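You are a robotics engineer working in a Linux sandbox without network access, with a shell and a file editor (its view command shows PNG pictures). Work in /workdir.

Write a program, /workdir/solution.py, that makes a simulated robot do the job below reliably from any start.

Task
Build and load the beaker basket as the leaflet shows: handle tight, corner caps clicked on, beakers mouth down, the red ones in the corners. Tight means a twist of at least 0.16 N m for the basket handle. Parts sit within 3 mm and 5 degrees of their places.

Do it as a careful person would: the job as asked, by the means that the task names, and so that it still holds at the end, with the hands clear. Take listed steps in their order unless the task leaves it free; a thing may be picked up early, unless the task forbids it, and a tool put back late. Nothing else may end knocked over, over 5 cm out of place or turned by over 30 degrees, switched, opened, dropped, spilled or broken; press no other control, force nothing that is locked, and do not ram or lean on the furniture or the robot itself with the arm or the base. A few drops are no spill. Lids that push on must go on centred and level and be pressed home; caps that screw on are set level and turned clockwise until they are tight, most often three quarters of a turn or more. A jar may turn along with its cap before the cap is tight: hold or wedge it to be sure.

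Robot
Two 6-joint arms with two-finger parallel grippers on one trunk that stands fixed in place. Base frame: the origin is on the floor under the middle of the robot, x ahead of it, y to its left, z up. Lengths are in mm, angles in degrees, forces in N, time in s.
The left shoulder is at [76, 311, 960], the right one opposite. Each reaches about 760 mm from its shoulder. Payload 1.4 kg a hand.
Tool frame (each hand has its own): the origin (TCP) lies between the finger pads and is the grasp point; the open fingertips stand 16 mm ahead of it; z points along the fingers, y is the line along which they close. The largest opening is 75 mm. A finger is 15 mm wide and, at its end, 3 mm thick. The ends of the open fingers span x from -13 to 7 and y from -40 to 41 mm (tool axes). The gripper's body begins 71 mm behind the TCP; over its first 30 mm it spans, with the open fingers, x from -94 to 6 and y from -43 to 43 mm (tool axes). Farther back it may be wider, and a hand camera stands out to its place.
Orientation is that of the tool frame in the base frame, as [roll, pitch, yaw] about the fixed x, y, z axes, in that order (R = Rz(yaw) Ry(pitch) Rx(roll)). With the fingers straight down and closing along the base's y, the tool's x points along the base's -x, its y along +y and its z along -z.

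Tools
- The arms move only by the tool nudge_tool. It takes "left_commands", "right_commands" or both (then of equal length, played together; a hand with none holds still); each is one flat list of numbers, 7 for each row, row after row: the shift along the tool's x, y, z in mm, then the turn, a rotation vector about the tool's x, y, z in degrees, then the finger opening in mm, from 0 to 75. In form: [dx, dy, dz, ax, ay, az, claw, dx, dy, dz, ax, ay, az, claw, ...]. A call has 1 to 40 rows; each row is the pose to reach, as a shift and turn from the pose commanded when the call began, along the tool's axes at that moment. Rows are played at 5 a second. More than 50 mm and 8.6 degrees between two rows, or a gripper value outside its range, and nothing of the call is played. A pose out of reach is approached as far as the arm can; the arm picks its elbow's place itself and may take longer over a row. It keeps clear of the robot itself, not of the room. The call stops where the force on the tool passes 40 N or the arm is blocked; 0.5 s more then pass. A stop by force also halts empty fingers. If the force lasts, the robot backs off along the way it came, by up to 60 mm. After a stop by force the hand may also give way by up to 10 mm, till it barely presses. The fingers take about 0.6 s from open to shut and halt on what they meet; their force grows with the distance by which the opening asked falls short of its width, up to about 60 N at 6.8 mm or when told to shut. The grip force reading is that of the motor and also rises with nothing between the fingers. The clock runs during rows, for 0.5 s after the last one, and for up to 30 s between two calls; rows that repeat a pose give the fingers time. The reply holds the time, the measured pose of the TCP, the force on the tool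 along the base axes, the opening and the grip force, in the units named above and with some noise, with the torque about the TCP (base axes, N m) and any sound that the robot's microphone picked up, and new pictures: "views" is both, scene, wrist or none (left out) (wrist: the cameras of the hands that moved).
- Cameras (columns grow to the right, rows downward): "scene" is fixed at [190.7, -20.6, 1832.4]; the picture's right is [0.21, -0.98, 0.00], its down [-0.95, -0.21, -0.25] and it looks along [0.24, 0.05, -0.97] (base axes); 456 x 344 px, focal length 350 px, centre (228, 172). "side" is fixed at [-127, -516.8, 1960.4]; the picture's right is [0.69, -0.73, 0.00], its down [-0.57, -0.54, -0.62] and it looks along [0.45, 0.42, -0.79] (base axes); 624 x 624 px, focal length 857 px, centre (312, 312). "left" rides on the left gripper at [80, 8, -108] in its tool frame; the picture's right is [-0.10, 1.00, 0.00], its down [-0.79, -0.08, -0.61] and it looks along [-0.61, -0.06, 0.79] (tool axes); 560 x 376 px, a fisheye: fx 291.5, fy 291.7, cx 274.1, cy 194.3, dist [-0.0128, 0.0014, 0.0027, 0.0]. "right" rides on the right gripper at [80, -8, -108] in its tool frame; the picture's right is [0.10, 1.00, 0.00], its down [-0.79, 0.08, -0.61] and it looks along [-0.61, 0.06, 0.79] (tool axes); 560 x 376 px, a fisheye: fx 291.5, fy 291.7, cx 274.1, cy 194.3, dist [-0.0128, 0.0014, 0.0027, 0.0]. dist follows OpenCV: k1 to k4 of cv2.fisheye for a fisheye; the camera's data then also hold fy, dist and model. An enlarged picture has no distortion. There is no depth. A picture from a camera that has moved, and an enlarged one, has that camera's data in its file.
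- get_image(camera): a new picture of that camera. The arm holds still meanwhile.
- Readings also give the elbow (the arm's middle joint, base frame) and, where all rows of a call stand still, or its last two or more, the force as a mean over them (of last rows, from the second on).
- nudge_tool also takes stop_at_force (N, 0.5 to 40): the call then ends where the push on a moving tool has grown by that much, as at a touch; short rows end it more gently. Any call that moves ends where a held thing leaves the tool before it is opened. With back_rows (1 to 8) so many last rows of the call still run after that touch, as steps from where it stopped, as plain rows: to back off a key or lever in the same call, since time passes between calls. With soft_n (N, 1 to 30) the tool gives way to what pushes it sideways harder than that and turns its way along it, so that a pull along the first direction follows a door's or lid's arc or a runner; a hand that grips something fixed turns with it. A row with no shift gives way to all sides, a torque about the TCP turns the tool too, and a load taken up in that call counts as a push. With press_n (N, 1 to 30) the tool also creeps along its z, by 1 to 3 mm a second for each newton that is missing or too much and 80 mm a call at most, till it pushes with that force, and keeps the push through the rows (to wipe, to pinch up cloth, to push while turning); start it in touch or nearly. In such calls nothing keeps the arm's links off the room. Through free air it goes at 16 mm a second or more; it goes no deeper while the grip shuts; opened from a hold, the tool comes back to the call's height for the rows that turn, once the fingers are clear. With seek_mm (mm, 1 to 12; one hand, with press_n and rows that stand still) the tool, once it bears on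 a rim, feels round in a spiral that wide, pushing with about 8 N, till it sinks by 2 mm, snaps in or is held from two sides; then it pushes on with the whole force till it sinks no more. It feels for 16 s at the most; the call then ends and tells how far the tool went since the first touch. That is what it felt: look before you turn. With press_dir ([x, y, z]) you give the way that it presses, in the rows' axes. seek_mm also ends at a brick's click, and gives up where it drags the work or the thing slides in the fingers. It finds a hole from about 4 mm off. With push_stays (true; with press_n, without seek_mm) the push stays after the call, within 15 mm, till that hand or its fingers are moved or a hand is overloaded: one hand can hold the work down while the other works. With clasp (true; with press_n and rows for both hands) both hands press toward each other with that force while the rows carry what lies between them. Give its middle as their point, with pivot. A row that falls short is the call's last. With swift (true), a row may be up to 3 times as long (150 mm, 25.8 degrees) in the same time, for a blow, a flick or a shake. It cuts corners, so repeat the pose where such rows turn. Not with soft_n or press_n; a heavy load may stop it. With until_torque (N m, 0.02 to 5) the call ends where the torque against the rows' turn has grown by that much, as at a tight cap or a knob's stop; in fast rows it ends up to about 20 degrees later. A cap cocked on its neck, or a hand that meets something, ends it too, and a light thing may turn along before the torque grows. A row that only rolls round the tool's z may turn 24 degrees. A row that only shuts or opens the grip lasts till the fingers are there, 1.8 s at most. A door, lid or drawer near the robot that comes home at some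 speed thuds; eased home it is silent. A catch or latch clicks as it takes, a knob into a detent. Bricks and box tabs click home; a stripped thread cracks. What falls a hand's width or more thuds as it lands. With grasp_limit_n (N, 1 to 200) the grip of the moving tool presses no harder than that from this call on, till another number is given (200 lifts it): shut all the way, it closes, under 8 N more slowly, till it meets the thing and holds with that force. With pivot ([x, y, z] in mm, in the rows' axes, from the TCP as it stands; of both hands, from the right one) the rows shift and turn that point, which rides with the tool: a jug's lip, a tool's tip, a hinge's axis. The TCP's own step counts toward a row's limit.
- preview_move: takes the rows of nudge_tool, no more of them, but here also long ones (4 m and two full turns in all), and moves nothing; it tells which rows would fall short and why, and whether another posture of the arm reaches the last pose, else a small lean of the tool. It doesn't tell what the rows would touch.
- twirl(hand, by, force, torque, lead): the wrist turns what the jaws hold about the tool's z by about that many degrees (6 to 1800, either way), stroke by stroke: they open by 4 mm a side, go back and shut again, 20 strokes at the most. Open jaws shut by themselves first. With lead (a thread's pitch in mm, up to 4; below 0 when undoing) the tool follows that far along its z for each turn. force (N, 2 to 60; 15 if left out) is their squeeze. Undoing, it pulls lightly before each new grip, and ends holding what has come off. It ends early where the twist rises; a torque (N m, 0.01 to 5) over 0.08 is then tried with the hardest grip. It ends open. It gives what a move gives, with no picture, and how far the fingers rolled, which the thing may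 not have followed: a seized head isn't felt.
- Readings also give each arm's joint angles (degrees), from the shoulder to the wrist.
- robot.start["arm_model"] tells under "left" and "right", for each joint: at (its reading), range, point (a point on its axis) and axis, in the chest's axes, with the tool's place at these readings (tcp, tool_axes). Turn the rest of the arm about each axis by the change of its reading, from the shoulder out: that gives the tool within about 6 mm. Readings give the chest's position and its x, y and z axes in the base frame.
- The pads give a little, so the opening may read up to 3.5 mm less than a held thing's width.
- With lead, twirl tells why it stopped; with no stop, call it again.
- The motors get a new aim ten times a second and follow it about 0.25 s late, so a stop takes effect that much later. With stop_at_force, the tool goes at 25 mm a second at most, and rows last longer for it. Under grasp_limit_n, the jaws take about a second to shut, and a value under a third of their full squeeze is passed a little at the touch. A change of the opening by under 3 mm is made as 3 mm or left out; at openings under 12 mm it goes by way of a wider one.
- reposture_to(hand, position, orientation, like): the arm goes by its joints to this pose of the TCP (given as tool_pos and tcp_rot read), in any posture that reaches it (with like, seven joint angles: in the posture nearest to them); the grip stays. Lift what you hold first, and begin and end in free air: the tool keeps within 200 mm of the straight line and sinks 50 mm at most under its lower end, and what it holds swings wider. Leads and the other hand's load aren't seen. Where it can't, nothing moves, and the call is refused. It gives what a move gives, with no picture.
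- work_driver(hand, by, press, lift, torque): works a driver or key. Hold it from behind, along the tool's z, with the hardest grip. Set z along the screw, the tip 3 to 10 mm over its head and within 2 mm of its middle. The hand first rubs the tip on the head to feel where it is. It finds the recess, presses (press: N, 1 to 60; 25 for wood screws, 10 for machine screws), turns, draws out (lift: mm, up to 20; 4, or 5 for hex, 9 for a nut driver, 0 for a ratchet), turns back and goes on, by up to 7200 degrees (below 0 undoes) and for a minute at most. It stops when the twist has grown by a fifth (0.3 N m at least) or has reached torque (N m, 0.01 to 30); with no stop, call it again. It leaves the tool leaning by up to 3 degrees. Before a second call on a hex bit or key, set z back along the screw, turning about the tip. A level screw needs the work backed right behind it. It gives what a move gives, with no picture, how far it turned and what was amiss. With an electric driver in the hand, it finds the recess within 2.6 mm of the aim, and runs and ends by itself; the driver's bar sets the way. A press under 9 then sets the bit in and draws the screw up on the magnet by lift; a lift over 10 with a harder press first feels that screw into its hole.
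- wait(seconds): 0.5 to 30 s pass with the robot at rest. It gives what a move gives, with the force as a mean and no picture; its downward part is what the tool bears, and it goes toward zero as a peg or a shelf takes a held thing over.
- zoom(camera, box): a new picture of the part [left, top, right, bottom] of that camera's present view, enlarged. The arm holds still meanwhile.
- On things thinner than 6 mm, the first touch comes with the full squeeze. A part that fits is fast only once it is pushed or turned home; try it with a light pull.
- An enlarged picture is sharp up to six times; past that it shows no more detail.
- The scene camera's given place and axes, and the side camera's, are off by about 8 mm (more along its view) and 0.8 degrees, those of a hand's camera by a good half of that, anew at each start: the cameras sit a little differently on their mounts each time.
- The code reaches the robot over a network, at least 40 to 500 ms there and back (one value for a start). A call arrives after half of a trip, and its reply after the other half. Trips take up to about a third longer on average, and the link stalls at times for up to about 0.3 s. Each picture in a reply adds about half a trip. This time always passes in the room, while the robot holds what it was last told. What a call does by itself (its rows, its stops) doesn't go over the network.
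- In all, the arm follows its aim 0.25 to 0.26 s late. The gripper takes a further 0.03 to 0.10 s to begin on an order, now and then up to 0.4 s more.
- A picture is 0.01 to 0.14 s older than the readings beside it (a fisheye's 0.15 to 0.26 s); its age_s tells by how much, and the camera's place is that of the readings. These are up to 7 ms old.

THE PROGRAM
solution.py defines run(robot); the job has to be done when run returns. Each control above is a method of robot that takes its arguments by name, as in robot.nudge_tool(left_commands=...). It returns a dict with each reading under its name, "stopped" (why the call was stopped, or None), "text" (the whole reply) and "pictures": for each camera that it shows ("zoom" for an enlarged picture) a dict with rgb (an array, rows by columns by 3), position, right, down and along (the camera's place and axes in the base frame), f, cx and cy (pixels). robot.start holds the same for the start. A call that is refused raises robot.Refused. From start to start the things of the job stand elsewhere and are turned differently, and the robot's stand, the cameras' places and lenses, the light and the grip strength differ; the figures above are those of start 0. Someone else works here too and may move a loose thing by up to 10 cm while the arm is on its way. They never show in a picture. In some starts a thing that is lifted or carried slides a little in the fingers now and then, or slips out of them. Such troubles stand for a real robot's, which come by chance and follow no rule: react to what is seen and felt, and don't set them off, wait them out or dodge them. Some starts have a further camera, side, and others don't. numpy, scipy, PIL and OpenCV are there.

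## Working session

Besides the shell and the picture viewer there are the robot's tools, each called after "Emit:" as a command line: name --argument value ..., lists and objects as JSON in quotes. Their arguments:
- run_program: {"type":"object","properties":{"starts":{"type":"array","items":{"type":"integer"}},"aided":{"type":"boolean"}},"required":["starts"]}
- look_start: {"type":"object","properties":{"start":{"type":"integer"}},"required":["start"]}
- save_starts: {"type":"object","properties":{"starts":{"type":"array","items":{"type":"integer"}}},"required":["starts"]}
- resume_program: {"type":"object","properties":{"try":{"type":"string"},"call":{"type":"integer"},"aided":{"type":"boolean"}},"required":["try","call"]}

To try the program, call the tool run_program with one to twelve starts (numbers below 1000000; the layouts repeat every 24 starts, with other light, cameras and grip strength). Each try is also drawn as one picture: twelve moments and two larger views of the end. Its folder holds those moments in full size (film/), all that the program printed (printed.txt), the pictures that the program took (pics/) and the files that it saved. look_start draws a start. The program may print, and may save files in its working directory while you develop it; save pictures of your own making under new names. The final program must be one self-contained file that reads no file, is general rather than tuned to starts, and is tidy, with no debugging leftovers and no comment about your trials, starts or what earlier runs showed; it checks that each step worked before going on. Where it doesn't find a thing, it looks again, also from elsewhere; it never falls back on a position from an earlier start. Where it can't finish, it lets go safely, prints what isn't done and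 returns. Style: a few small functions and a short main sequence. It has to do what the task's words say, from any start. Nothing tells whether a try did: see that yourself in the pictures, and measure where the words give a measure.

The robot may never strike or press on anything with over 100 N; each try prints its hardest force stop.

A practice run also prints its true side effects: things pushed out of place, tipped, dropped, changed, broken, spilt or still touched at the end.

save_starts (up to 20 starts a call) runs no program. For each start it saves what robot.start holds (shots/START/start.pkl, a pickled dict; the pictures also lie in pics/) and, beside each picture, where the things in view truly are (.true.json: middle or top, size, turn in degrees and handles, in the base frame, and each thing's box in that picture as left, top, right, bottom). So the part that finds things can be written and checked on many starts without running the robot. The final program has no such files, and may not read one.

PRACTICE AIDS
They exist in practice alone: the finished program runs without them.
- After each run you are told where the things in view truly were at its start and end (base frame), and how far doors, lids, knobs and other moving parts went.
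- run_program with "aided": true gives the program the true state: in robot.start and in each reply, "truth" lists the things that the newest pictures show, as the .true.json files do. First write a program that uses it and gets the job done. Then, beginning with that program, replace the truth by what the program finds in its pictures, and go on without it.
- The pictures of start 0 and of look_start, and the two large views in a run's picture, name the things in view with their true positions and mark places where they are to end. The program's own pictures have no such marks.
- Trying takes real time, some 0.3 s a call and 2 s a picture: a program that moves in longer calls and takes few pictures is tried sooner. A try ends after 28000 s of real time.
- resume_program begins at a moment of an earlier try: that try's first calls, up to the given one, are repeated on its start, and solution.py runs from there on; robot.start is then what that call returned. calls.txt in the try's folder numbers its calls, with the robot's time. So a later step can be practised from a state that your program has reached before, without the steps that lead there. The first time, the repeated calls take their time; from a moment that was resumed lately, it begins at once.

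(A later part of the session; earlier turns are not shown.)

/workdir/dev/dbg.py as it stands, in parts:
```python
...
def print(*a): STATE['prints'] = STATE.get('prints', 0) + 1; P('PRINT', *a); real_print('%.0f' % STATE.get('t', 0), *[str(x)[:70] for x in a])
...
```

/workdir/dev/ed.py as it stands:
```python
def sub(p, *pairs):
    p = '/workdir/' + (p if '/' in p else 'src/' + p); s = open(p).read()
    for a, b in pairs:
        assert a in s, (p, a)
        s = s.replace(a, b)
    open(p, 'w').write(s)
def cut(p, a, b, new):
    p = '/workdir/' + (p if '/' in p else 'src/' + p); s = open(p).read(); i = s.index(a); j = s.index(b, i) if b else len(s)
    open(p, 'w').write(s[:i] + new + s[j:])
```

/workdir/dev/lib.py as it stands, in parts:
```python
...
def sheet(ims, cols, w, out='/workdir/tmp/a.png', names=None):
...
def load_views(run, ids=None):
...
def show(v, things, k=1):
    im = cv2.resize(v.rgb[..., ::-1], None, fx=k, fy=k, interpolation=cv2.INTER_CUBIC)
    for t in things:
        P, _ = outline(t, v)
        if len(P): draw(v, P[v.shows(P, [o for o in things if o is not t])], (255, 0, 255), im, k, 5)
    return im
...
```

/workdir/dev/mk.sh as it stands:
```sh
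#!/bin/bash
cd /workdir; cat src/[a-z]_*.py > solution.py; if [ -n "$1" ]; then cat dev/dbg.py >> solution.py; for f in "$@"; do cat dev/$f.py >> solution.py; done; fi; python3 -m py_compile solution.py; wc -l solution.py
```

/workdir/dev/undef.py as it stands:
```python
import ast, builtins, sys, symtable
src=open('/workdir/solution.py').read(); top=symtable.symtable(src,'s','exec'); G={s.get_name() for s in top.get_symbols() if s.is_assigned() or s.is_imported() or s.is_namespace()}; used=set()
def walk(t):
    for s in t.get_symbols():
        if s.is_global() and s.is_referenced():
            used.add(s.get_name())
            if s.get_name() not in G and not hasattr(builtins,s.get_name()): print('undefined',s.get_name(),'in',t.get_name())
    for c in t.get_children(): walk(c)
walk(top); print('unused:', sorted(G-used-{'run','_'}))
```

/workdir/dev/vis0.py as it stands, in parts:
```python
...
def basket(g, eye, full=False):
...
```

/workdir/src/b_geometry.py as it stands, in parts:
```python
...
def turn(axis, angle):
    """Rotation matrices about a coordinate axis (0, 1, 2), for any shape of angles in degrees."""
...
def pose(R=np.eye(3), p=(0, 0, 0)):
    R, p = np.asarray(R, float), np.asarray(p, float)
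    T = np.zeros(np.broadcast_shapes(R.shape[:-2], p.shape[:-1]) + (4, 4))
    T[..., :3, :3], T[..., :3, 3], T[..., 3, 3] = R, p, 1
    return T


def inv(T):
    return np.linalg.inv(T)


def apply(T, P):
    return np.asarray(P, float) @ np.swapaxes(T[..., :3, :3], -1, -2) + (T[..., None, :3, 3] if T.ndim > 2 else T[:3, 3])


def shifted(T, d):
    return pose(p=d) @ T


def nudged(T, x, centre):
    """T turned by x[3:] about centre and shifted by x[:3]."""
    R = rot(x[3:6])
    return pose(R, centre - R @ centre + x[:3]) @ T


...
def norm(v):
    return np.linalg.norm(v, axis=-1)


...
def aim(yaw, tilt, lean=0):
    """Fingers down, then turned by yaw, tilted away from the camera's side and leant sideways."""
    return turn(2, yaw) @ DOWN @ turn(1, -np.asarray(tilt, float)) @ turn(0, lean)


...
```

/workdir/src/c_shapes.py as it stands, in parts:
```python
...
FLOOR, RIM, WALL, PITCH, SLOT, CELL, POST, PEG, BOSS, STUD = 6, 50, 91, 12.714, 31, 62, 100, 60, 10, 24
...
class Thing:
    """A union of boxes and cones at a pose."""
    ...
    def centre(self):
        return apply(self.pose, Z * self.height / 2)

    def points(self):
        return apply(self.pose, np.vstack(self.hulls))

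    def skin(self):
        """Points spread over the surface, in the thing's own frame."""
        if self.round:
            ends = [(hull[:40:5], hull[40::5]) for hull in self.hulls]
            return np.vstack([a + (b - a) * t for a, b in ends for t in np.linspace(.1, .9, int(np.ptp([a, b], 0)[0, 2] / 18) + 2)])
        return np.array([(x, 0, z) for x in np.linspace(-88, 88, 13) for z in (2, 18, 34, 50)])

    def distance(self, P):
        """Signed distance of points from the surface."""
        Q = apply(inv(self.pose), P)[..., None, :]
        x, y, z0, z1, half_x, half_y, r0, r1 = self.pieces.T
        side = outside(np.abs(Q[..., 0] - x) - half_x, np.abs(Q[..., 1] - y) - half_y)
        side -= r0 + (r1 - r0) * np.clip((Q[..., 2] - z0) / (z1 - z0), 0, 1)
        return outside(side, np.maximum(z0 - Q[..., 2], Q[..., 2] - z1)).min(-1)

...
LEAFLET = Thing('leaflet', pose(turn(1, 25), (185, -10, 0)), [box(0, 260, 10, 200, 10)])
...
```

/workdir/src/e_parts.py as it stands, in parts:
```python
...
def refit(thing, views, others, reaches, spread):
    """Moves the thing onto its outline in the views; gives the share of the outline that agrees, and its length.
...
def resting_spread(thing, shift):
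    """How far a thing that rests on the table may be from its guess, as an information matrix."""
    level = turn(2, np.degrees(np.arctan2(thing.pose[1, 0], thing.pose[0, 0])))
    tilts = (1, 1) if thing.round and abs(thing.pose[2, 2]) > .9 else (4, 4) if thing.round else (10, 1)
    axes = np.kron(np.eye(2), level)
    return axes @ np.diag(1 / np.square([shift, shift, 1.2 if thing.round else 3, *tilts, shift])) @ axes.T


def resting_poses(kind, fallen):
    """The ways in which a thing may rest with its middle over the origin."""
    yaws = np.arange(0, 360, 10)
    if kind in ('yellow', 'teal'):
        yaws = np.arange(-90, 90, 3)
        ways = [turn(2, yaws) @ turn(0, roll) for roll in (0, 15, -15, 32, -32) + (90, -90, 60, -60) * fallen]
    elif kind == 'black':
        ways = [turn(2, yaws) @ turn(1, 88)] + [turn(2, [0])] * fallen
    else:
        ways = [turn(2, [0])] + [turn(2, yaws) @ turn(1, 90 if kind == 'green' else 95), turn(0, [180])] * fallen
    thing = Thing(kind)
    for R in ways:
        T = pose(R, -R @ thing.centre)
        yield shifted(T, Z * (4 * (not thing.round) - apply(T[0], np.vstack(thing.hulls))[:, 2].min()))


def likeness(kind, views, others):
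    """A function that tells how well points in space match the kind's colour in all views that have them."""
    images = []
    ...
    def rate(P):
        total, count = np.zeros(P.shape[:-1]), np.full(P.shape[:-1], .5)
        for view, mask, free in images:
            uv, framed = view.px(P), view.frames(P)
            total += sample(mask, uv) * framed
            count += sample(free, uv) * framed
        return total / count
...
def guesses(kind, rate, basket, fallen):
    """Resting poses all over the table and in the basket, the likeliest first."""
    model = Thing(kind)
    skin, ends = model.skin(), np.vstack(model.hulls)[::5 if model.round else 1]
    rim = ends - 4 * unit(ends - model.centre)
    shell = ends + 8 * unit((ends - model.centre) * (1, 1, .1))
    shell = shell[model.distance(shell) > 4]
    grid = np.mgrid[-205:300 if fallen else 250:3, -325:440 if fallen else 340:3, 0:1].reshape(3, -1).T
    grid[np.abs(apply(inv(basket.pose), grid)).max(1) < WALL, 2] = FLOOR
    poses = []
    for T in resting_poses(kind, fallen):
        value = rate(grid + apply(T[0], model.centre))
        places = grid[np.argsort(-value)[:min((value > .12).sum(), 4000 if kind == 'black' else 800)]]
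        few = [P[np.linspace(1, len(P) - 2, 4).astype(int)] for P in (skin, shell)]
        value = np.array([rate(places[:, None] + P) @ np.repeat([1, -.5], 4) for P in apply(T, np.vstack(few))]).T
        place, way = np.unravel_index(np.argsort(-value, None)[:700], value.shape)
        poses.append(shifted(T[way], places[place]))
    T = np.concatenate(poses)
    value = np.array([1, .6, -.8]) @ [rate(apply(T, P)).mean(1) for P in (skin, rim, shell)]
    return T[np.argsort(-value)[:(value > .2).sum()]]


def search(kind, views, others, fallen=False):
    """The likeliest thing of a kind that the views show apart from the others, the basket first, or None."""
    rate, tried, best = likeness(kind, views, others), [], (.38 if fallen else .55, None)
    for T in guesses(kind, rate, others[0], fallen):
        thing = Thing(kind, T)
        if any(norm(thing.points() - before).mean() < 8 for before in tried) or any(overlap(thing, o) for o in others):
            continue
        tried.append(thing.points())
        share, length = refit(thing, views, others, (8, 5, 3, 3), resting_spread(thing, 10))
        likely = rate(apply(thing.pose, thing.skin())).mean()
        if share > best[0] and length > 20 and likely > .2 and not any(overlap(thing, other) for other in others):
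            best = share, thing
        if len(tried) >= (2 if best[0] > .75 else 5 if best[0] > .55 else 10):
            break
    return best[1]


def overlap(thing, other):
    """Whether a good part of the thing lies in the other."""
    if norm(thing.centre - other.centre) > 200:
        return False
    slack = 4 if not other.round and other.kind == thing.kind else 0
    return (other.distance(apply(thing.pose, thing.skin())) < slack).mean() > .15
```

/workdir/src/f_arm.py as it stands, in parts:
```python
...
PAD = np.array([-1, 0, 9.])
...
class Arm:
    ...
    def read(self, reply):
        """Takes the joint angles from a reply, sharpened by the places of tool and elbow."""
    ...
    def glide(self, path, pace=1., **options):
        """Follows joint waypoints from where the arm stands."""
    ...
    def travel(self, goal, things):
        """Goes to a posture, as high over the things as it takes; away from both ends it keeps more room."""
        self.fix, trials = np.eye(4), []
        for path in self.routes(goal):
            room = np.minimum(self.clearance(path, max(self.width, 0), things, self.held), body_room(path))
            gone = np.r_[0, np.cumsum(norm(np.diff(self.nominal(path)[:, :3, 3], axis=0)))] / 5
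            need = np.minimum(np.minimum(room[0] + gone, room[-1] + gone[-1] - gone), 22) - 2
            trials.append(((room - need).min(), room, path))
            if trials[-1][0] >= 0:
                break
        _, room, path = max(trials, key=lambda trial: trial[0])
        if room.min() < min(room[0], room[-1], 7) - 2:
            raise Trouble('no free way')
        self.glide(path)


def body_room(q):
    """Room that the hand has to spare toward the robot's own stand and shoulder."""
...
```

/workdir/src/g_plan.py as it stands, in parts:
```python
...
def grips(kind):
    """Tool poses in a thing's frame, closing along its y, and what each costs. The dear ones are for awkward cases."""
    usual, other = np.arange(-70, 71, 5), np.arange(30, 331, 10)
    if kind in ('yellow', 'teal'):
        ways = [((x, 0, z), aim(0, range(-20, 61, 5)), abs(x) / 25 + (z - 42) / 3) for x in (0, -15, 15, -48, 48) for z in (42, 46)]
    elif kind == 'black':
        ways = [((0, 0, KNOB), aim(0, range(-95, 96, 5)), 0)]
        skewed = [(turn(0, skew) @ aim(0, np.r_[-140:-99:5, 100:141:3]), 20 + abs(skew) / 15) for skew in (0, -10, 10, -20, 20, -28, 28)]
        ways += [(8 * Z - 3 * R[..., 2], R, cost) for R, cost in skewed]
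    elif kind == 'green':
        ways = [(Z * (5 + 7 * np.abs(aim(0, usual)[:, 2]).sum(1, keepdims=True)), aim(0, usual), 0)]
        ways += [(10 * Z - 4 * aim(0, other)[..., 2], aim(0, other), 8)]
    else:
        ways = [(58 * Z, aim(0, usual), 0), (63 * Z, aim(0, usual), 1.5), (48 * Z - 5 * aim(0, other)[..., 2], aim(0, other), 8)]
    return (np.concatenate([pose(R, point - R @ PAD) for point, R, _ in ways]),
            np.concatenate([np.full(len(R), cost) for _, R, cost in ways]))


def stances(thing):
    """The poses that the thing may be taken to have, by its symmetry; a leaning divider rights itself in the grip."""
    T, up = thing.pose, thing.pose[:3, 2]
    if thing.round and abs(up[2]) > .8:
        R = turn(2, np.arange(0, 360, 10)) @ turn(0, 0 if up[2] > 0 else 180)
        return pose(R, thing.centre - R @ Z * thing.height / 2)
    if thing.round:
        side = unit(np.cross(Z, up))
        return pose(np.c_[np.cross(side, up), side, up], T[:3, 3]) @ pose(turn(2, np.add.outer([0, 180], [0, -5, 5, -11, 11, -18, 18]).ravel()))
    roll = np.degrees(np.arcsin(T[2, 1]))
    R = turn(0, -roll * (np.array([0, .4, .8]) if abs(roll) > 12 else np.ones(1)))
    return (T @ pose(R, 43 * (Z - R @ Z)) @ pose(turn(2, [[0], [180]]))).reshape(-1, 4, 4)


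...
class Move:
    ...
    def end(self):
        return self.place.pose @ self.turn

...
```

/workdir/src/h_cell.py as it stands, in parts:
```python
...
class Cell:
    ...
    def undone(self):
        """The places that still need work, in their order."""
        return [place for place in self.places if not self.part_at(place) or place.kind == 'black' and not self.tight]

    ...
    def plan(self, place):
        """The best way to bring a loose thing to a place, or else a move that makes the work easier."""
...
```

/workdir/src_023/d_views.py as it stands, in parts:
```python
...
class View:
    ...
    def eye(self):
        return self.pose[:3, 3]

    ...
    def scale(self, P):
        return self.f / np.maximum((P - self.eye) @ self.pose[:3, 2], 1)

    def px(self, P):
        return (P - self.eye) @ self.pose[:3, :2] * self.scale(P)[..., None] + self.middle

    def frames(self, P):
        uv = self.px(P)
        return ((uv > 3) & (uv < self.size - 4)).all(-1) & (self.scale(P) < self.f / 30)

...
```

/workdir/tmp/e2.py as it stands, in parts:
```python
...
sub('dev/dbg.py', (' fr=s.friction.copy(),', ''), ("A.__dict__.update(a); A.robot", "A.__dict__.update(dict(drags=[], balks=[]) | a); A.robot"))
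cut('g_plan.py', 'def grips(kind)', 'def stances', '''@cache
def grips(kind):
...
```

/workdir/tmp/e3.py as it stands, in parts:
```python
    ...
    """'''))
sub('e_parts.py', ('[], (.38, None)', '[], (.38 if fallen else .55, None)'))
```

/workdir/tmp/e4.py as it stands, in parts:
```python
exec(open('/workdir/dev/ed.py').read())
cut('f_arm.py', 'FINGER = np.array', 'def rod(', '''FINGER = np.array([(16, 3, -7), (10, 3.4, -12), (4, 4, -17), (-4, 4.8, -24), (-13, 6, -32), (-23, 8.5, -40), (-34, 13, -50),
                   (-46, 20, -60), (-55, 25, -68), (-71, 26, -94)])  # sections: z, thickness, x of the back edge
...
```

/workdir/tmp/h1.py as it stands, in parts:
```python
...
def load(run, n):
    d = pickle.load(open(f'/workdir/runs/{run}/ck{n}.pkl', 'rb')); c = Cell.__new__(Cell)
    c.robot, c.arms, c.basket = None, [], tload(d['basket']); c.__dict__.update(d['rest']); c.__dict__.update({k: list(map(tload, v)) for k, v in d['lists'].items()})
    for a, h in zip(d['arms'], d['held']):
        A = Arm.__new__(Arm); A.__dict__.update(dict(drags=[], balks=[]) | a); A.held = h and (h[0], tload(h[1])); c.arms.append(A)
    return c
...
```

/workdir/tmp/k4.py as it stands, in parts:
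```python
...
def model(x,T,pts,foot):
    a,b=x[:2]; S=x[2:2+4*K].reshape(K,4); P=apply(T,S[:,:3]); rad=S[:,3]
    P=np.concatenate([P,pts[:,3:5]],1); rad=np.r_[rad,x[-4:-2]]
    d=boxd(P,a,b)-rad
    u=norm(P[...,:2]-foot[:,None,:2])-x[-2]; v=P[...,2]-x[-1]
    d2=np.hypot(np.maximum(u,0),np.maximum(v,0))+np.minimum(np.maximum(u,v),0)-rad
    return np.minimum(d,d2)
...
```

```bash
cd /workdir; for s in 34 36 41 43; do echo "== $s"; grep -E "DROPPED|SURVEY|PRINT|RELAY" runs/030_start$s/out.txt | cut -c1-200 | awk '{k=$0; sub(/^ *[0-9.]+/,"",k); if (!(k in seen) || /DROP/) print; seen[k]=1}' | head -26; done
```

```text
== 34
 109.6 SURVEY loose [('bla', -84, -198, 15, 87)] missing {}
 412.9 DROPPED blue [ 66.44  13.86 140.19]
 412.9 PRINT Setback: test drop
 441.1 SURVEY loose [] missing {}
 441.1 SURVEY true []
 547.6 DROPPED blue [-101.3    18.47  151.87]
 632.6 SURVEY loose [] missing {'blue': 1}
 632.6 SURVEY true [('beaker', -441, 154, -675, 87)]
 736.7 DROPPED red [-82.03 -29.25 141.72]
 872.1 PRINT Setback: no blue beaker was found
1662.8 PRINT Giving up: a blue beaker could not be put in place
1662.8 PRINT Not done: blue beaker, red beaker
== 36
 120.0 SURVEY loose [('bla', -184, 50, 11, 81)] missing {}
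 305.8 PLAN black [-158.48 -171.65   12.79] RELAY right from [-183.99   49.5    10.95] tilt 95 cost 9.7 at [ 0.  0. 95.] rooms [12.94 25.  ] open 51.0 q [ 43.  42.  96.  36. 101.  51.] [ -9.  24. 130.
 436.7 DROPPED red [ -3.77  99.94 164.36]
 436.7 PRINT Setback: test drop
 469.2 SURVEY loose [('red', -158, 65, 22, 94)] missing {}
 469.2 SURVEY true [('beaker', -158, 65, 20, 86)]
 499.8 PRINT Setback: stopped in row 8 (right hand): the held thing left the tool; the commanded pose is now the measured one
 532.3 SURVEY loose [('red', -26, 169, 22, 93), ('red', -158, 65, 22, 94)] missing {}
 532.3 SURVEY true [('beaker', -158, 65, 20, 86), ('beaker', -26, 169, 21, 87)]
 553.7 PRINT Setback: something is in the way of the hand
 745.4 DROPPED red [ 74.29 102.9  163.96]
 774.6 SURVEY loose [('red', -26, 169, 22, 93), ('red', 38, 259, 21, 92), ('red', -158, 65, 22, 94)] missing {}
 774.6 SURVEY true [('beaker', -158, 65, 20, 86), ('beaker', -26, 169, 21, 87), ('beaker', 38, 259, 21, 87)]
 774.6 PLAN red [-122.96 -249.15    0.  ] RELAY right from [-158.2    65.16   21.82] tilt -60 cost 12.6 at [ 0.  0. 58.] rooms [13.29 25.  ] open 60.0 q [ 51.  28. 129.  -7. 101.  15.] [-31.  54. 104.
 974.1 DROPPED blue [ -6.28  66.29 129.56]
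1005.9 SURVEY loose [('red', 38, 259, 21, 92), ('red', -23, 193, 22, 93), ('blu', -3, 145, 22, 92)] missing {}
1005.9 SURVEY true [('beaker', -24, 193, 21, 86), ('beaker', -6, 146, 37, 120), ('beaker', 38, 259, 21, 87)]
1067.4 PLAN red [-129.16  220.64   24.41] RELAY left from [ 37.76 259.11  21.38] tilt 100 cost 16.2 at [-4.92  0.   47.13] rooms [12.14 25.  ] open 60.0 q [10. 59. 61. 52. 96. 43.] [ 38.  30. 115.  31
1176.9 PLAN blue [-138.14  180.72   24.41] RELAY left from [ -3.27 145.09  21.7 ] tilt -90 cost 16.6 at [ 5.  0. 48.] rooms [ 4.32 25.  ] open 48.0 q [ 30.  57.  65.  54.  88. -72.] [ 29.  29. 117.  3
1204.1 PRINT Setback: the blue beaker is not where it was
1237.9 SURVEY loose [('red', -24, 193, 22, 93), ('blu', -3, 146, 21, 94)] missing {}
1237.9 SURVEY true [('beaker', -24, 193, 21, 86), ('beaker', -6, 146, 37, 120)]
1237.9 PLAN blue [-124.95  220.52   24.41] RELAY left from [ -3.1  145.76  21.29] tilt -90 cost 17.5 at [ 5.  0. 48.] rooms [ 3.26 25.  ] open 48.0 q [ 30.  52.  76.  43.  87. -72.] [ 22.  29. 118.  3
1292.5 PRINT Trying again: the blue beaker is not seen in the hand
1313.2 PRINT Setback: the blue beaker is not seen in the hand
1354.9 SURVEY loose [('red', -24, 200, 21, 92), ('blu', -4, 134, 22, 95)] missing {}
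== 41
 111.5 SURVEY loose [('yel', 53, -119, 28, 26), ('bla', -111, -186, 15, 87)] missing {}
 299.6 DROPPED black [ -76.97 -172.55  128.27]
 299.6 PRINT Setback: test drop
 326.8 SURVEY loose [('bla', 83, -8, 20, 88)] missing {}
 326.8 SURVEY true [('handle', -219, -210, -727, 88)]
 326.8 PLAN black [-116.83 -172.47   12.79] RELAY right from [82.98 -7.66 20.03] tilt 118 cost 24.1 at [-2.65  0.24  6.61] rooms [ 2.49 25.  ] open 36.0 q [ 25.  69.  47.  40.  66. -60.] [ 34.  39. 10
 368.9 PRINT Setback: the grip on the handle failed
 401.4 SURVEY loose [('bla', -55, -41, 20, 89)] missing {}
 401.4 PRINT Setback: no way to bring a handle to its place
 437.9 SURVEY loose [('bla', -55, -41, 20, 87)] missing {}
 473.0 SURVEY loose [('bla', -21, -44, 21, 89)] missing {}
 562.5 SURVEY loose [('bla', -56, -41, 20, 88)] missing {}
 673.1 PRINT Giving up: a handle could not be put in place
 673.1 PRINT Not done: handle, red beaker, blue beaker, red beaker, blue beaker, blue beaker, red beaker, blue beaker, red beaker
== 43
 132.3 SURVEY loose [('yel', 37, -121, 23, 33), ('bla', -191, -244, 14, 86)] missing {}
 441.5 DROPPED red [ 57.26 -55.12 193.9 ]
 441.5 PRINT Setback: test drop
 473.2 SURVEY loose [('red', 68, 55, 42, 179)] missing {}
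 473.2 SURVEY true [('beaker', 67, 56, 42, 0)]
 473.2 PRINT Setback: no way to bring a red beaker to its place
 552.9 SURVEY loose [('red', 68, 55, 42, 178)] missing {}
 589.6 SURVEY loose [('red', 68, 56, 42, 179)] missing {}
 776.8 PRINT Giving up: a red beaker could not be put in place
 776.8 PRINT Not done: red beaker, blue beaker, red beaker, blue beaker, blue beaker, red beaker, blue beaker, red beaker
```

```bash
cd /workdir && cat src/d_views.py | sed -n 1,110p; grep "seek False" runs/029_start43/out.txt | tail -1 | cut -c1-80;  grep "seek False" runs/030_start36/out.txt | cut -c1-80;  grep "seek False" runs/030_start41/out.txt | cut -c1-80 | head -3; grep "seek False" runs/029_start39/out.txt | cut -c1-100 | tail -3
```

```text
# ---------------------------------------------------------------- pictures and edges

HUES = {'red': (.9, -.02), 'yellow': (.16, -1), 'green': (-.62, -.38), 'teal': (-.52, .04), 'blue': (-.48, .54)}
NEUTRAL = (.05, -.08)


def blur(image, sigma):
    return cv2.GaussianBlur(image, (0, 0), sigma)


def sample(image, uv):
    flat = np.ascontiguousarray(uv, 'f4').reshape(-1, 2)
    rows = np.resize(flat, (len(flat) // 1024 + 1, 1024, 2))
    values = cv2.remap(image, rows, None, cv2.INTER_LINEAR, borderMode=cv2.BORDER_REPLICATE)
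    return values.ravel()[:len(flat)].reshape(uv.shape[:-1])


class View:
    """An enlarged picture with its camera's pose; screens are parts of the robot that are in the way."""

    def __init__(self, picture):
        u, _, vt = np.linalg.svd(np.array([picture['right'], picture['down'], picture['along']]).T)
        self.told = self.pose = pose(u @ vt, picture['position'])
        self.f, self.middle = picture['f'], np.array([picture['cx'], picture['cy']]) - .5
        self.rgb, self.size = picture['rgb'], np.array(picture['rgb'].shape[1::-1])
        self.grey = np.log(blur(self.rgb.astype('f4'), .8) + 12).mean(2)
        self.screens, self.masks = [], {}

    @property
    def eye(self):
        return self.pose[:3, 3]

    @property
    def near(self):
        return self.eye[2] < 280

    @property
    def detail(self):
        """About how many pixels a millimetre on the table takes."""
        return self.f / max(1.2 * self.eye[2], 140)

    def scale(self, P):
        return self.f / np.maximum((P - self.eye) @ self.pose[:3, 2], 1)

    def px(self, P):
        return (P - self.eye) @ self.pose[:3, :2] * self.scale(P)[..., None] + self.middle

    def frames(self, P):
        uv = self.px(P)
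        return ((uv > 3) & (uv < self.size - 4)).all(-1) & (self.scale(P) < self.f / 30)

    def shows(self, P, things=()):
        seen = self.frames(P)
        for thing in [*self.screens, *things]:
            seen[seen] = ~thing.hides(P[seen], self.eye)
        return seen

    def cover(self, things, margin=0):
        """The pixels that these things take up."""
        image = np.zeros(self.grey.shape, 'u1')
        for thing in things:
            for hull in thing.hulls:
                uv = np.clip(self.px(apply(thing.pose, hull)), -9999, 9999)
                cv2.fillConvexPoly(image, cv2.convexHull(uv.round().astype('i4')), 1)
        return cv2.dilate(image, np.ones((2 * margin + 1,) * 2)) > 0

    def mask(self, kind):
        """How much each pixel looks like a part of this colour, from 0 to 1."""
        if kind not in self.masks and kind == 'black':
            span = int(80 * self.detail)
            self.masks[kind] = np.clip(.1 + cv2.blur(self.grey, (span, span)) - self.grey, 0, 1)
        elif kind not in self.masks:
            log = np.log(blur(self.rgb.astype('f4'), .8) + 12)
            tint = log[..., ::2] - log[..., 1:2]
            some = tint[::5, ::5]
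            u, v = (tint - np.median(np.vstack([some[norm(some - NEUTRAL) < .35], NEUTRAL]), 0)).transpose(2, 0, 1)
            a, b = np.array(HUES[kind]) / np.dot(HUES[kind], HUES[kind])
            along, across = a * u + b * v, np.abs(a * v - b * u)
            self.masks[kind] = np.clip(1.35 * along - 3 * np.maximum(across - .15, 0) - .15, 0, 1).astype('f4')
        return self.masks[kind]


def find_edges(view, image, P, normal, signed, reach, contrast):
    """Looks along picture normals for the nearest rise: (points, ways across, distances in mm, weights)."""
    scale = view.scale(P)
    step, t = np.maximum(reach * scale / 8, 1)[:, None], np.arange(-10., 11)
    uv = view.px(P)[:, None] + (step * t)[..., None] * normal[:, None]
    beside = normal[:, None, ::-1] * (1, -1)
    profile = sample(image, np.array([uv - beside, uv, uv + beside])).mean(0)
    rise = (profile[:, 2:] - profile[:, :-2]) / 2
    rise = np.where(np.reshape(signed, (-1, 1)), rise, np.abs(rise))
    a, b, c, t = rise[:, :-2], rise[:, 1:-1], rise[:, 2:], t[2:-2]
    near = (step * t / np.maximum(reach * scale, 2)[:, None]) ** 2
    weight = np.clip(b / contrast, 0, 1) * ((b >= a) & (b > c) & (near < 1.1))
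    at = np.arange(len(P)), (weight * np.exp(-near)).argmax(1)
    found = t[at[1]] + np.clip(.5 * (a - c)[at] / np.minimum((a - 2 * b + c)[at], -1e-9), -.5, .5)
    way = normal @ view.pose[:3, :2].T
    ray = P - view.eye
    way -= np.outer((way * ray).sum(1) * scale / view.f, view.pose[:3, 2])
    return np.c_[P, way, found * step[:, 0] / scale, weight[at], np.maximum(.25, .6 / scale)]


def fit(T, centre, edges_at, reaches, spread):
    """Moves pose T onto the edges that edges_at(T, reach) finds, held back by the spread of its first guess.

    Gives the pose, its information matrix, and how well each edge point agrees.
    """
    first, prior = T, np.diag(1 / np.square(np.asarray(spread, float))) if np.ndim(spread) == 1 else spread
    for reach in reaches:
        found = edges_at(T, reach)
 437.2 seek False [96, 97, 98, 99, 100, 101] [('red', -80, 152, 37), ('red', 38,
 120.0 seek False [6, 7, 8, 9, 10, 11] [('red', -56, 174, 38), ('red', 145, 297,
 469.2 seek False [120, 121, 122, 123, 124, 125] [('red', -56, 174, 38), ('red',
 532.3 seek False [135, 136, 137, 138, 139, 140] [('red', 145, 297, 38), ('red',
 584.1 seek False [150, 151, 152, 153, 154, 155] [('red', 145, 296, 37), ('red',
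 774.6 seek False [195, 196, 197, 198, 199, 200] [('blu', 140, 163, 37), ('blu',
1005.9 seek False [249, 250, 251, 252, 253, 254] [('blu', 140, 163, 37), ('gre',
1237.9 seek False [306, 307, 308, 309, 310, 311] [('gre', -154, -118, 10), ('gre
1354.9 seek False [333, 334, 335, 336, 337, 338] [('gre', -73, -181, 9), ('gre',
 111.5 seek False [6, 7, 8, 9, 10, 11] [('red', -36, 179, 37), ('red', 136, 267,
 326.8 seek False [96, 97, 98, 99, 100, 101] [('red', -36, 179, 37), ('red', 136
 401.4 seek False [111, 112, 113, 114, 115, 116] [('red', -36, 178, 37), ('red',
 573.8 seek False [162, 163, 164, 165, 166, 167] [('red', -128, 167, 37), ('red', -30, 176, 38), ('r
 599.3 seek False [176, 177, 178, 179, 180, 181, 182, 183] [('red', 48, 253, 37), ('red', -30, 176, 
 633.5 seek False [195, 196, 197, 198, 199, 200, 201, 202, 203, 204, 205] [('red', -30, 176, 38), ('
```

```bash
cd /workdir && cat > tmp/e1.py <<'EOF'
exec(open('/workdir/dev/ed.py').read())
sub('e_parts.py', ('''    tilts = (1, 1) if thing.round and abs(thing.pose[2, 2]) > .9 else (4, 4) if thing.round else (10, 1)
    axes = np.kron(np.eye(2), level)
    return axes @ np.diag(1 / np.square([shift, shift, 1.2 if thing.round else 3, *tilts, shift])) @ axes.T
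''', '''    if not thing.round:
        lie = 3, 10, 1
    elif abs(thing.pose[2, 2]) > .95:
        lie = 1.2, 1, 1
    else:
        lie = (1.2, 4, 4) if thing.centre[2] < 32 else (8, 12, 12)
    axes = np.kron(np.eye(2), level)
    return axes @ np.diag(1 / np.square([shift, shift, *lie, shift])) @ axes.T
'''), ('''    """The ways in which a thing may rest with its middle over the origin."""''', '''    """The ways in which a thing may rest with its middle over the origin; one that has fallen may lean on others or lie on the basket."""'''),
('''    thing = Thing(kind)
    for R in ways:
        T = pose(R, -R @ thing.centre)
        yield shifted(T, Z * (4 * (not thing.round) - apply(T[0], np.vstack(thing.hulls))[:, 2].min()))
''', '''    thing = Thing(kind)
    ways = [(R, 0 if thing.round else 4) for R in ways]
    if fallen and thing.round and kind != 'green':
        ways += [(turn(2, yaws[::2]) @ turn(1, tilt), low) for tilt, low in ((30, 5), (58, 5), (122, 5), (150, 5), (60, 30), (120, 30), (90, 45))]
    for R, low in ways:
        T = pose(R, -R @ thing.centre)
        yield shifted(T, Z * (low - apply(T[0], np.vstack(thing.hulls))[:, 2].min()))
'''))
sub('g_plan.py', ("if thing.round and abs(up[2]) > .8:", "if thing.round and abs(up[2]) > .95:"),
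 ("(48 * Z - 5 * aim(0, other)[..., 2], aim(0, other), 8)]\n", "(48 * Z - 5 * aim(0, other)[..., 2], aim(0, other), 8),\n                (12 * Z, aim(0, 180 + usual[::2]), 8)]\n"))
sub('f_arm.py', ("        self.glide(path)\n\n\ndef body", "        self.glide(path, .5 if self.held else 1)\n\n\ndef body"))
EOF
python3 tmp/e1.py; cat > tmp/f1.py <<'EOF'
__name__ = 'x'
exec(open('/workdir/tmp/h1.py').read())
ims = []
for run, t, kind in (('029_start43', 437.2, 'black'), ('030_start36', 1005.9, 'blue'), ('030_start41', 326.8, 'black'), ('030_start43', 473.2, 'red'), ('030_start36', 469.2, 'red'), ('029_start39', 338.1, 'black')):
    L = pickle.load(open(f'runs/{run}/log.pkl', 'rb'))
    ids = eval([l for l in open(f'runs/{run}/out.txt') if 'seek False' in l and abs(float(l[:6]) - t) < .06][0].split('False')[1].split(']')[0] + ']')
    i = [i for i, e in enumerate(L) if e['what'] == 'seek' and e['ids'] == ids][0]
    e = L[i + 1] if i + 1 < len(L) and L[i + 1]['what'] == 'seek' else L[i]
    V = [v for v in load_views(run, ids) if v]
    ck = max(int(os.path.basename(f)[2:-4]) for f in glob.glob(f'runs/{run}/ck*.pkl') if os.path.getsize(f) > 10000 and (run != '029_start43' or int(os.path.basename(f)[2:-4]) < 215))
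    others = [Thing('basket'), LEAFLET] + [Thing(k, T) for k, T in e['built'] + e['loose'] if k != kind or T[2, 2] > .9 or kind == 'red' and run == '030_start36' and 0]
    t0 = time.time(); th = search(kind, V, others, True)
    if th is None: print(run, kind, None); ims += [show(V[0], []), show(V[2], [])]; continue
    r = refit(th, V, others, (4, 3), resting_spread(th, 10))
    print(run, kind, th.centre, 'tilt %.0f' % np.degrees(np.arccos(th.pose[2, 2])), r, '%.0fs' % (time.time() - t0), flush=True)
    for v in sorted(V, key=lambda v: -v.frames(th.points()).mean() * v.scale(th.centre))[:2]:
        im = show(v, [th], 2); u = (v.px(th.centre) * 2).astype(int); h = int(150 * v.scale(th.centre))
        ims.append(im[max(u[1] - h, 0):u[1] + h, max(u[0] - h, 0):u[0] + h])
sheet(ims, 4, 300)
EOF
python3 tmp/f1.py
```

```text
029_start43 black [-26.12 402.55  48.64] tilt 56 (np.float64(0.5706894410635239), 412) 6s
030_start36 blue [ -8.08 141.07  38.63] tilt 115 (np.float64(0.5767757200568719), 311) 2s
030_start41 black [228.16 -27.35  63.67] tilt 150 (np.float64(0.4781286175971441), 158) 6s
030_start43 red [67.6  55.39 42.  ] tilt 179 (np.float64(0.8021623796283137), 256) 2s
030_start36 red [-158.08   65.19   21.68] tilt 94 (np.float64(0.9116877006826098), 363) 2s
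029_start39 black [   2.26 -109.11   15.34] tilt 88 (np.float64(0.7681867928444132), 269) 6s
```

View /workdir/tmp/a.png

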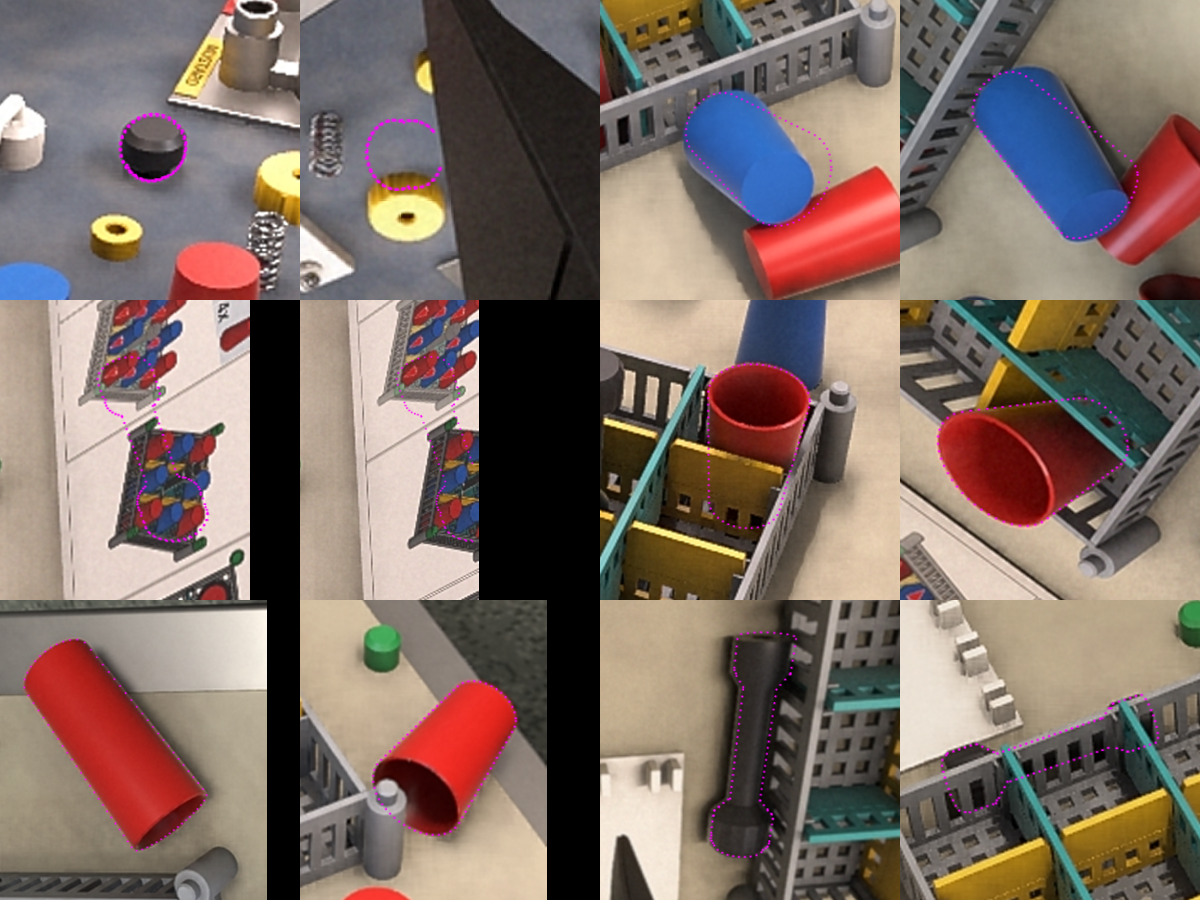

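```bash
cd /workdir && cat > tmp/e1.py <<'EOF'
exec(open('/workdir/dev/ed.py').read())
sub('e_parts.py', ('''        value = rate(grid + apply(T[0], model.centre))
''', '''        middle = apply(T[0], model.centre)
        value = rate(grid + middle) * ((away < WALL + 60) | (middle[2] < 32) | (abs(T[0, 2, 2]) > .95))
'''), ('''    grid[np.abs(apply(inv(basket.pose), grid)).max(1) < WALL, 2] = FLOOR
''', '''    away = np.abs(apply(inv(basket.pose), grid)).max(1)
    grid[away < WALL, 2] = FLOOR
'''), ('''        share, length = refit(thing, views, others, (8, 5, 3, 3), resting_spread(thing, 10))
        likely = rate(apply(thing.pose, thing.skin())).mean()
        if share > best[0] and length > 20 and likely > .2 and not any(overlap(thing, other) for other in others):
            best = share, thing
''', '''        for flip in (0, 180) if thing.round and abs(T[2, 2]) < .95 else (0,):
            thing = Thing(kind, nudged(thing.pose, np.r_[0, 0, 0, flip * T[:3, 1]], thing.centre))
            share, length = refit(thing, views, others, (8, 5, 3, 3), resting_spread(thing, 10))
            likely = rate(apply(thing.pose, thing.skin())).mean()
            if share > best[0] and length > 20 and likely > .2 and not any(overlap(thing, other) for other in others):
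                best = share, thing
'''))
EOF
python3 tmp/e1.py; python3 tmp/f1.py
```

```text
029_start43 black [ 51.31 -80.51  49.58] tilt 119 (np.float64(0.5413863839827436), 537) 7s
030_start36 blue [ -6.26 144.85  36.98] tilt 60 (np.float64(0.8007931994614571), 361) 2s
030_start41 black [82.55 -7.75 20.19] tilt 88 (np.float64(0.4606163973269089), 331) 7s
030_start43 red [67.6  55.39 42.  ] tilt 179 (np.float64(0.8021623796283137), 256) 2s
030_start36 red [-158.08   65.19   21.68] tilt 94 (np.float64(0.9116877006826098), 363) 2s
029_start39 black [   2.26 -109.11   15.34] tilt 88 (np.float64(0.7681867928444132), 269) 5s
```

View /workdir/tmp/a.png

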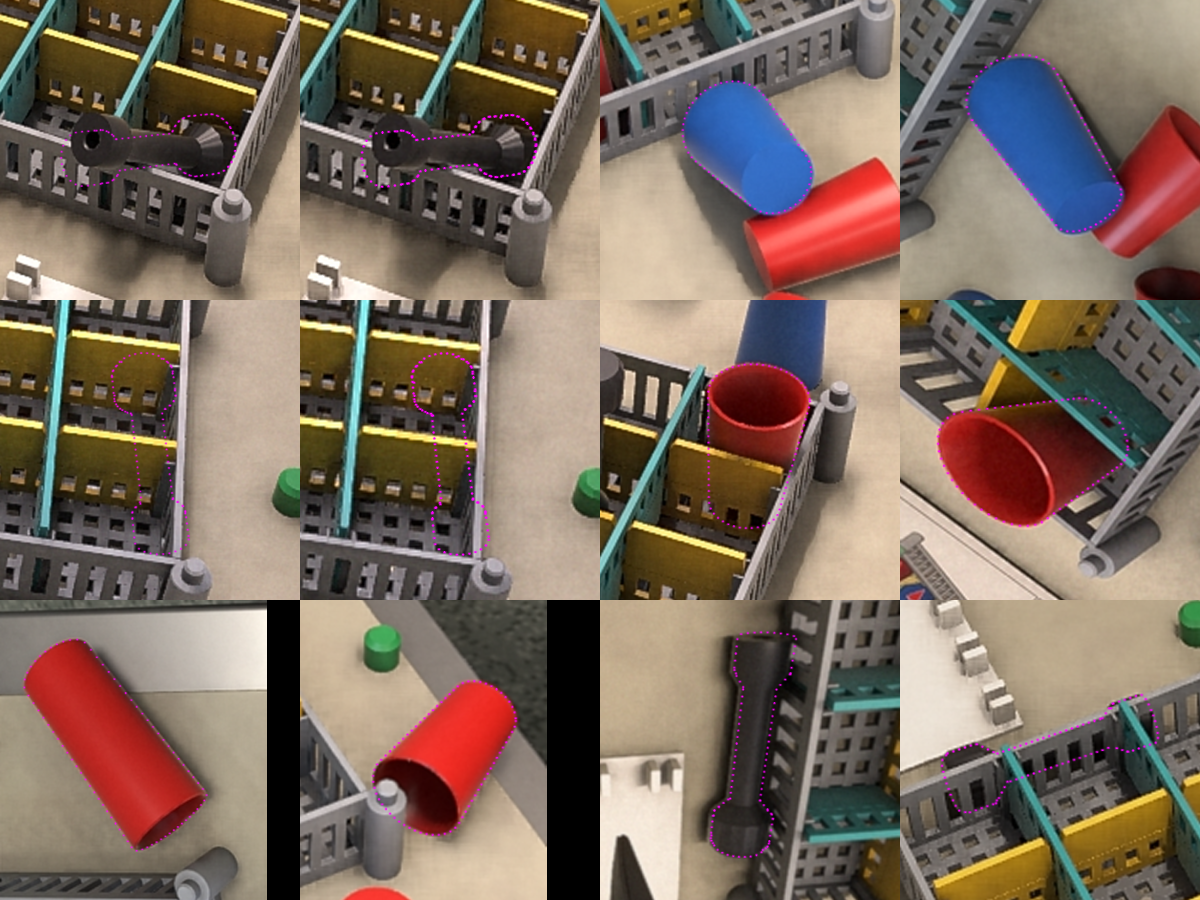

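```bash
cd /workdir && cat > tmp/e1.py <<'EOF'
exec(open('/workdir/dev/ed.py').read())
sub('e_parts.py', ("others, (8, 5, 3, 3), resting_spread(thing, 10))", "others, (12, 12, 8) * fallen + (8, 5, 3, 3), resting_spread(thing, 10))"),
('''    """Whether a good part of the thing lies in the other."""''', '''    """Whether a good part of the thing lies in the other, or a round one runs through it."""'''),
('''    slack = 4 if''', '''    if thing.round and other.distance(apply(thing.pose, np.outer(range(10, int(thing.height) - 5, 3), Z))).min() < 0:
        return True
    slack = 4 if'''))
EOF
python3 tmp/e1.py; python3 tmp/f1.py; cat > tmp/f2.py <<'EOF'
__name__ = 'x'
exec(open('/workdir/tmp/h1.py').read())
def chain(c, place):
    for _ in range(4):
        t0 = time.time()
        try: m = c.plan(place)
        except Trouble as e: print('  ', e); return
        print('  ', m.thing.kind, m.arm.side, 'cost %.1f' % m.cost, np.array(m.rooms), 'open', m.opening, 'at', apply(m.grip, PAD), '->', m.place.centre, 'z', m.end[2, 2].round(2), '%.0fs' % (time.time() - t0), flush=True); m.thing.pose = m.end
        if m.place is place: return
cks = lambda run: sorted(int(os.path.basename(f)[2:-4]) for f in glob.glob(f'runs/{run}/ck*.pkl') if os.path.getsize(f) > 10000)
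c = load('030_start43', cks('030_start43')[-1]); print('mouth up'); chain(c, c.undone()[0])
for k in cks('030_start43'):
    c = load('030_start43', k)
    if c.undone()[0].kind == 'black': break
h = [t for t in c.loose if t.kind == 'black'][0]
for yaw, tilt, at in ((212, 125, (54, -76, 48)), (32, 50, (54, -76, 48)), (100, 90, (40, 0, 70)), (45, 130, (-54, 54, 48)), (135, 130, (-8, 70, 48))):
    R = turn(2, yaw + 180) @ turn(1, tilt); h.pose = pose(R, at - R @ Z * 52.5); print('handle', yaw, tilt); chain(c, c.undone()[0])
EOF
python3 tmp/f2.py
```

```text
029_start43 black [ 51.4  -80.46  49.37] tilt 119 (np.float64(0.5286010435149749), 541) 9s
030_start36 blue [ -6.29 144.82  36.9 ] tilt 60 (np.float64(0.79957527497513), 361) 2s
030_start41 black [ 79.92 -57.84  53.67] tilt 149 (np.float64(0.4556540875522583), 357) 8s
030_start43 red [69.24 55.09 42.24] tilt 175 (np.float64(0.8255783681078204), 217) 2s
030_start36 red [-158.07   65.19   21.7 ] tilt 94 (np.float64(0.9112071966260733), 363) 2s
029_start39 black [   2.26 -109.11   15.33] tilt 88 (np.float64(0.7723345680746643), 267) 6s
mouth up
   red right cost 19.2 [ 3.01 16.8 ] open 60.0 at [ 0.  0. 12.] -> [-140.23 -216.84   21.27] z -0.09 21s
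   red right cost 5.1 [13.06  4.35] open 60.0 at [ 0.  0. 58.] -> [ 61.99 -60.91  42.  ] z 1.0 7s
handle 212 125
   black right cost 20.6 [16.5 25. ] open 51.0 at [-2.19  0.    5.95] -> [-127.67 -202.53   14.62] z 0.03 26s
   black right cost 4.4 [12.98 25.  ] open 51.0 at [ 0.  0. 95.] -> [-0.37  0.72 62.5 ] z 1.0 6s
handle 32 50
   black right cost 3.3 [12.99 25.  ] open 51.0 at [ 0.  0. 95.] -> [-0.37  0.72 62.5 ] z 1.0 3s
handle 100 90
   black right cost 6.4 [ 6.29 25.  ] open 51.0 at [ 0.  0. 95.] -> [-0.37  0.72 62.5 ] z 1.0 4s
handle 45 130
   black right cost 19.9 [16.56 14.43] open 51.0 at [2.95 0.   7.48] -> [-137.79 -192.15   14.62] z 0.03 36s
   black right cost 4.4 [12.98 25.  ] open 51.0 at [ 0.  0. 95.] -> [-0.37  0.72 62.5 ] z 1.0 6s
handle 135 130
   black left cost 20.7 [16.49 25.  ] open 51.0 at [-1.97  0.    5.74] -> [-131.67 -224.37   14.62] z 0.03 43s
   black right cost 4.5 [12.99 25.  ] open 51.0 at [ 0.  0. 95.] -> [-0.37  0.72 62.5 ] z 1.0 4s
```

```bash
cd /workdir && cat > tmp/f3.py <<'EOF'
__name__ = 'x'
exec(open('/workdir/tmp/h1.py').read())
run, ids = '029_start43', list(range(96, 102))
L = pickle.load(open(f'runs/{run}/log.pkl', 'rb')); e = [e for e in L if e['what'] == 'seek'][-1]
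V = [v for v in load_views(run, ids) if v]
others = [Thing('basket'), LEAFLET] + [Thing(k, T) for k, T in e['built'] + e['loose'] if k != 'black']
th = search('black', V, others, True); up = th.pose[:3, 2]; yaw0 = np.degrees(np.arctan2(up[1], up[0])); print(yaw0, th.centre)
res = []
for dy in (-20, -10, 0, 10):
    for tilt in (120, 130, 140):
        R = turn(2, yaw0 + dy) @ turn(1, tilt); t = Thing('black', pose(R, (54, -76, 48) - R @ Z * 52.5))
        r = refit(t, V, others, (8, 5, 3, 3), resting_spread(t, 10)); up = t.pose[:3, 2]
        res.append((r[0], t)); print(dy, tilt, r, t.centre, np.degrees(np.arctan2(up[1], up[0])).round(), np.degrees(np.arccos(up[2])).round())
rate = likeness('black', V, others); G = guesses('black', rate, others[0], True); best = max(res, key=lambda r: r[0])[1]
d = np.array([norm(apply(T, [0 * Z, 105 * Z]) - apply(best.pose, [0 * Z, 105 * Z])).max() for T in G]); print(len(G), np.flatnonzero(d < 10)[:5], d[:12])
EOF
python3 tmp/f3.py
```

```text
59.978301692091215 [ 51.49 -80.35  49.32]
-20 120 (np.float64(0.39055776240044054), 506) [ 51.53 -76.85  50.14] 48.0 122.0
-20 130 (np.float64(0.557601360609157), 454) [ 53.92 -74.08  49.07] 50.0 132.0
-20 140 (np.float64(0.5049670948088824), 441) [ 54.04 -78.16  45.02] 46.0 140.0
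-10 120 (np.float64(0.6687725542614255), 504) [ 53.29 -75.57  49.03] 55.0 127.0
-10 130 (np.float64(0.6681050991240326), 508) [ 53.26 -75.66  49.  ] 55.0 127.0
-10 140 (np.float64(0.5283356331711673), 451) [ 52.71 -78.26  48.66] 49.0 137.0
0 120 (np.float64(0.6284783576036197), 492) [ 53.79 -75.68  48.1 ] 56.0 126.0
0 130 (np.float64(0.6706367134268189), 506) [ 53.22 -75.69  49.14] 55.0 127.0
0 140 (np.float64(0.4346079152575025), 465) [ 50.84 -77.77  49.99] 54.0 138.0
10 120 (np.float64(0.49178042730030413), 503) [ 52.92 -76.68  49.12] 61.0 121.0
10 130 (np.float64(0.3611866851238981), 477) [ 54.64 -72.08  47.9 ] 65.0 131.0
10 140 (np.float64(0.33240797593117327), 446) [ 53.81 -75.93  46.41] 64.0 138.0
4651 [ 34  54  92 100 159] [109.33 110.6  108.13 115.15 116.65  97.15 112.04  89.8  110.79  92.72 100.04  89.21]
```

```bash
cd /workdir && cat > tmp/e1.py <<'EOF'
exec(open('/workdir/dev/ed.py').read())
sub('e_parts.py', ("(.38 if fallen else .55, None)", "(.55 if not fallen else .5 if kind == 'black' else .38, None)"),
("5 if best[0] > .55 else 10)", "5 if best[0] > .58 else 25 if fallen else 10)"))
EOF
python3 tmp/e1.py; python3 tmp/f1.py
rm -rf src_030; cp -r src src_030; dev/mk.sh x1; python3 dev/undef.py
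```

```text
029_start43 black [ 51.4  -80.46  49.37] tilt 119 (np.float64(0.5286010435149749), 541) 15s
030_start36 blue [ -6.29 144.82  36.9 ] tilt 60 (np.float64(0.79957527497513), 361) 2s
030_start41 black None
030_start43 red [69.24 55.09 42.24] tilt 175 (np.float64(0.8255783681078204), 217) 2s
030_start36 red [-158.07   65.19   21.7 ] tilt 94 (np.float64(0.9112071966260733), 363) 2s
029_start39 black [   2.26 -109.11   15.33] tilt 88 (np.float64(0.7723345680746643), 267) 7s
1817 solution.py
unused: ['VIEWS', 'restore']
```

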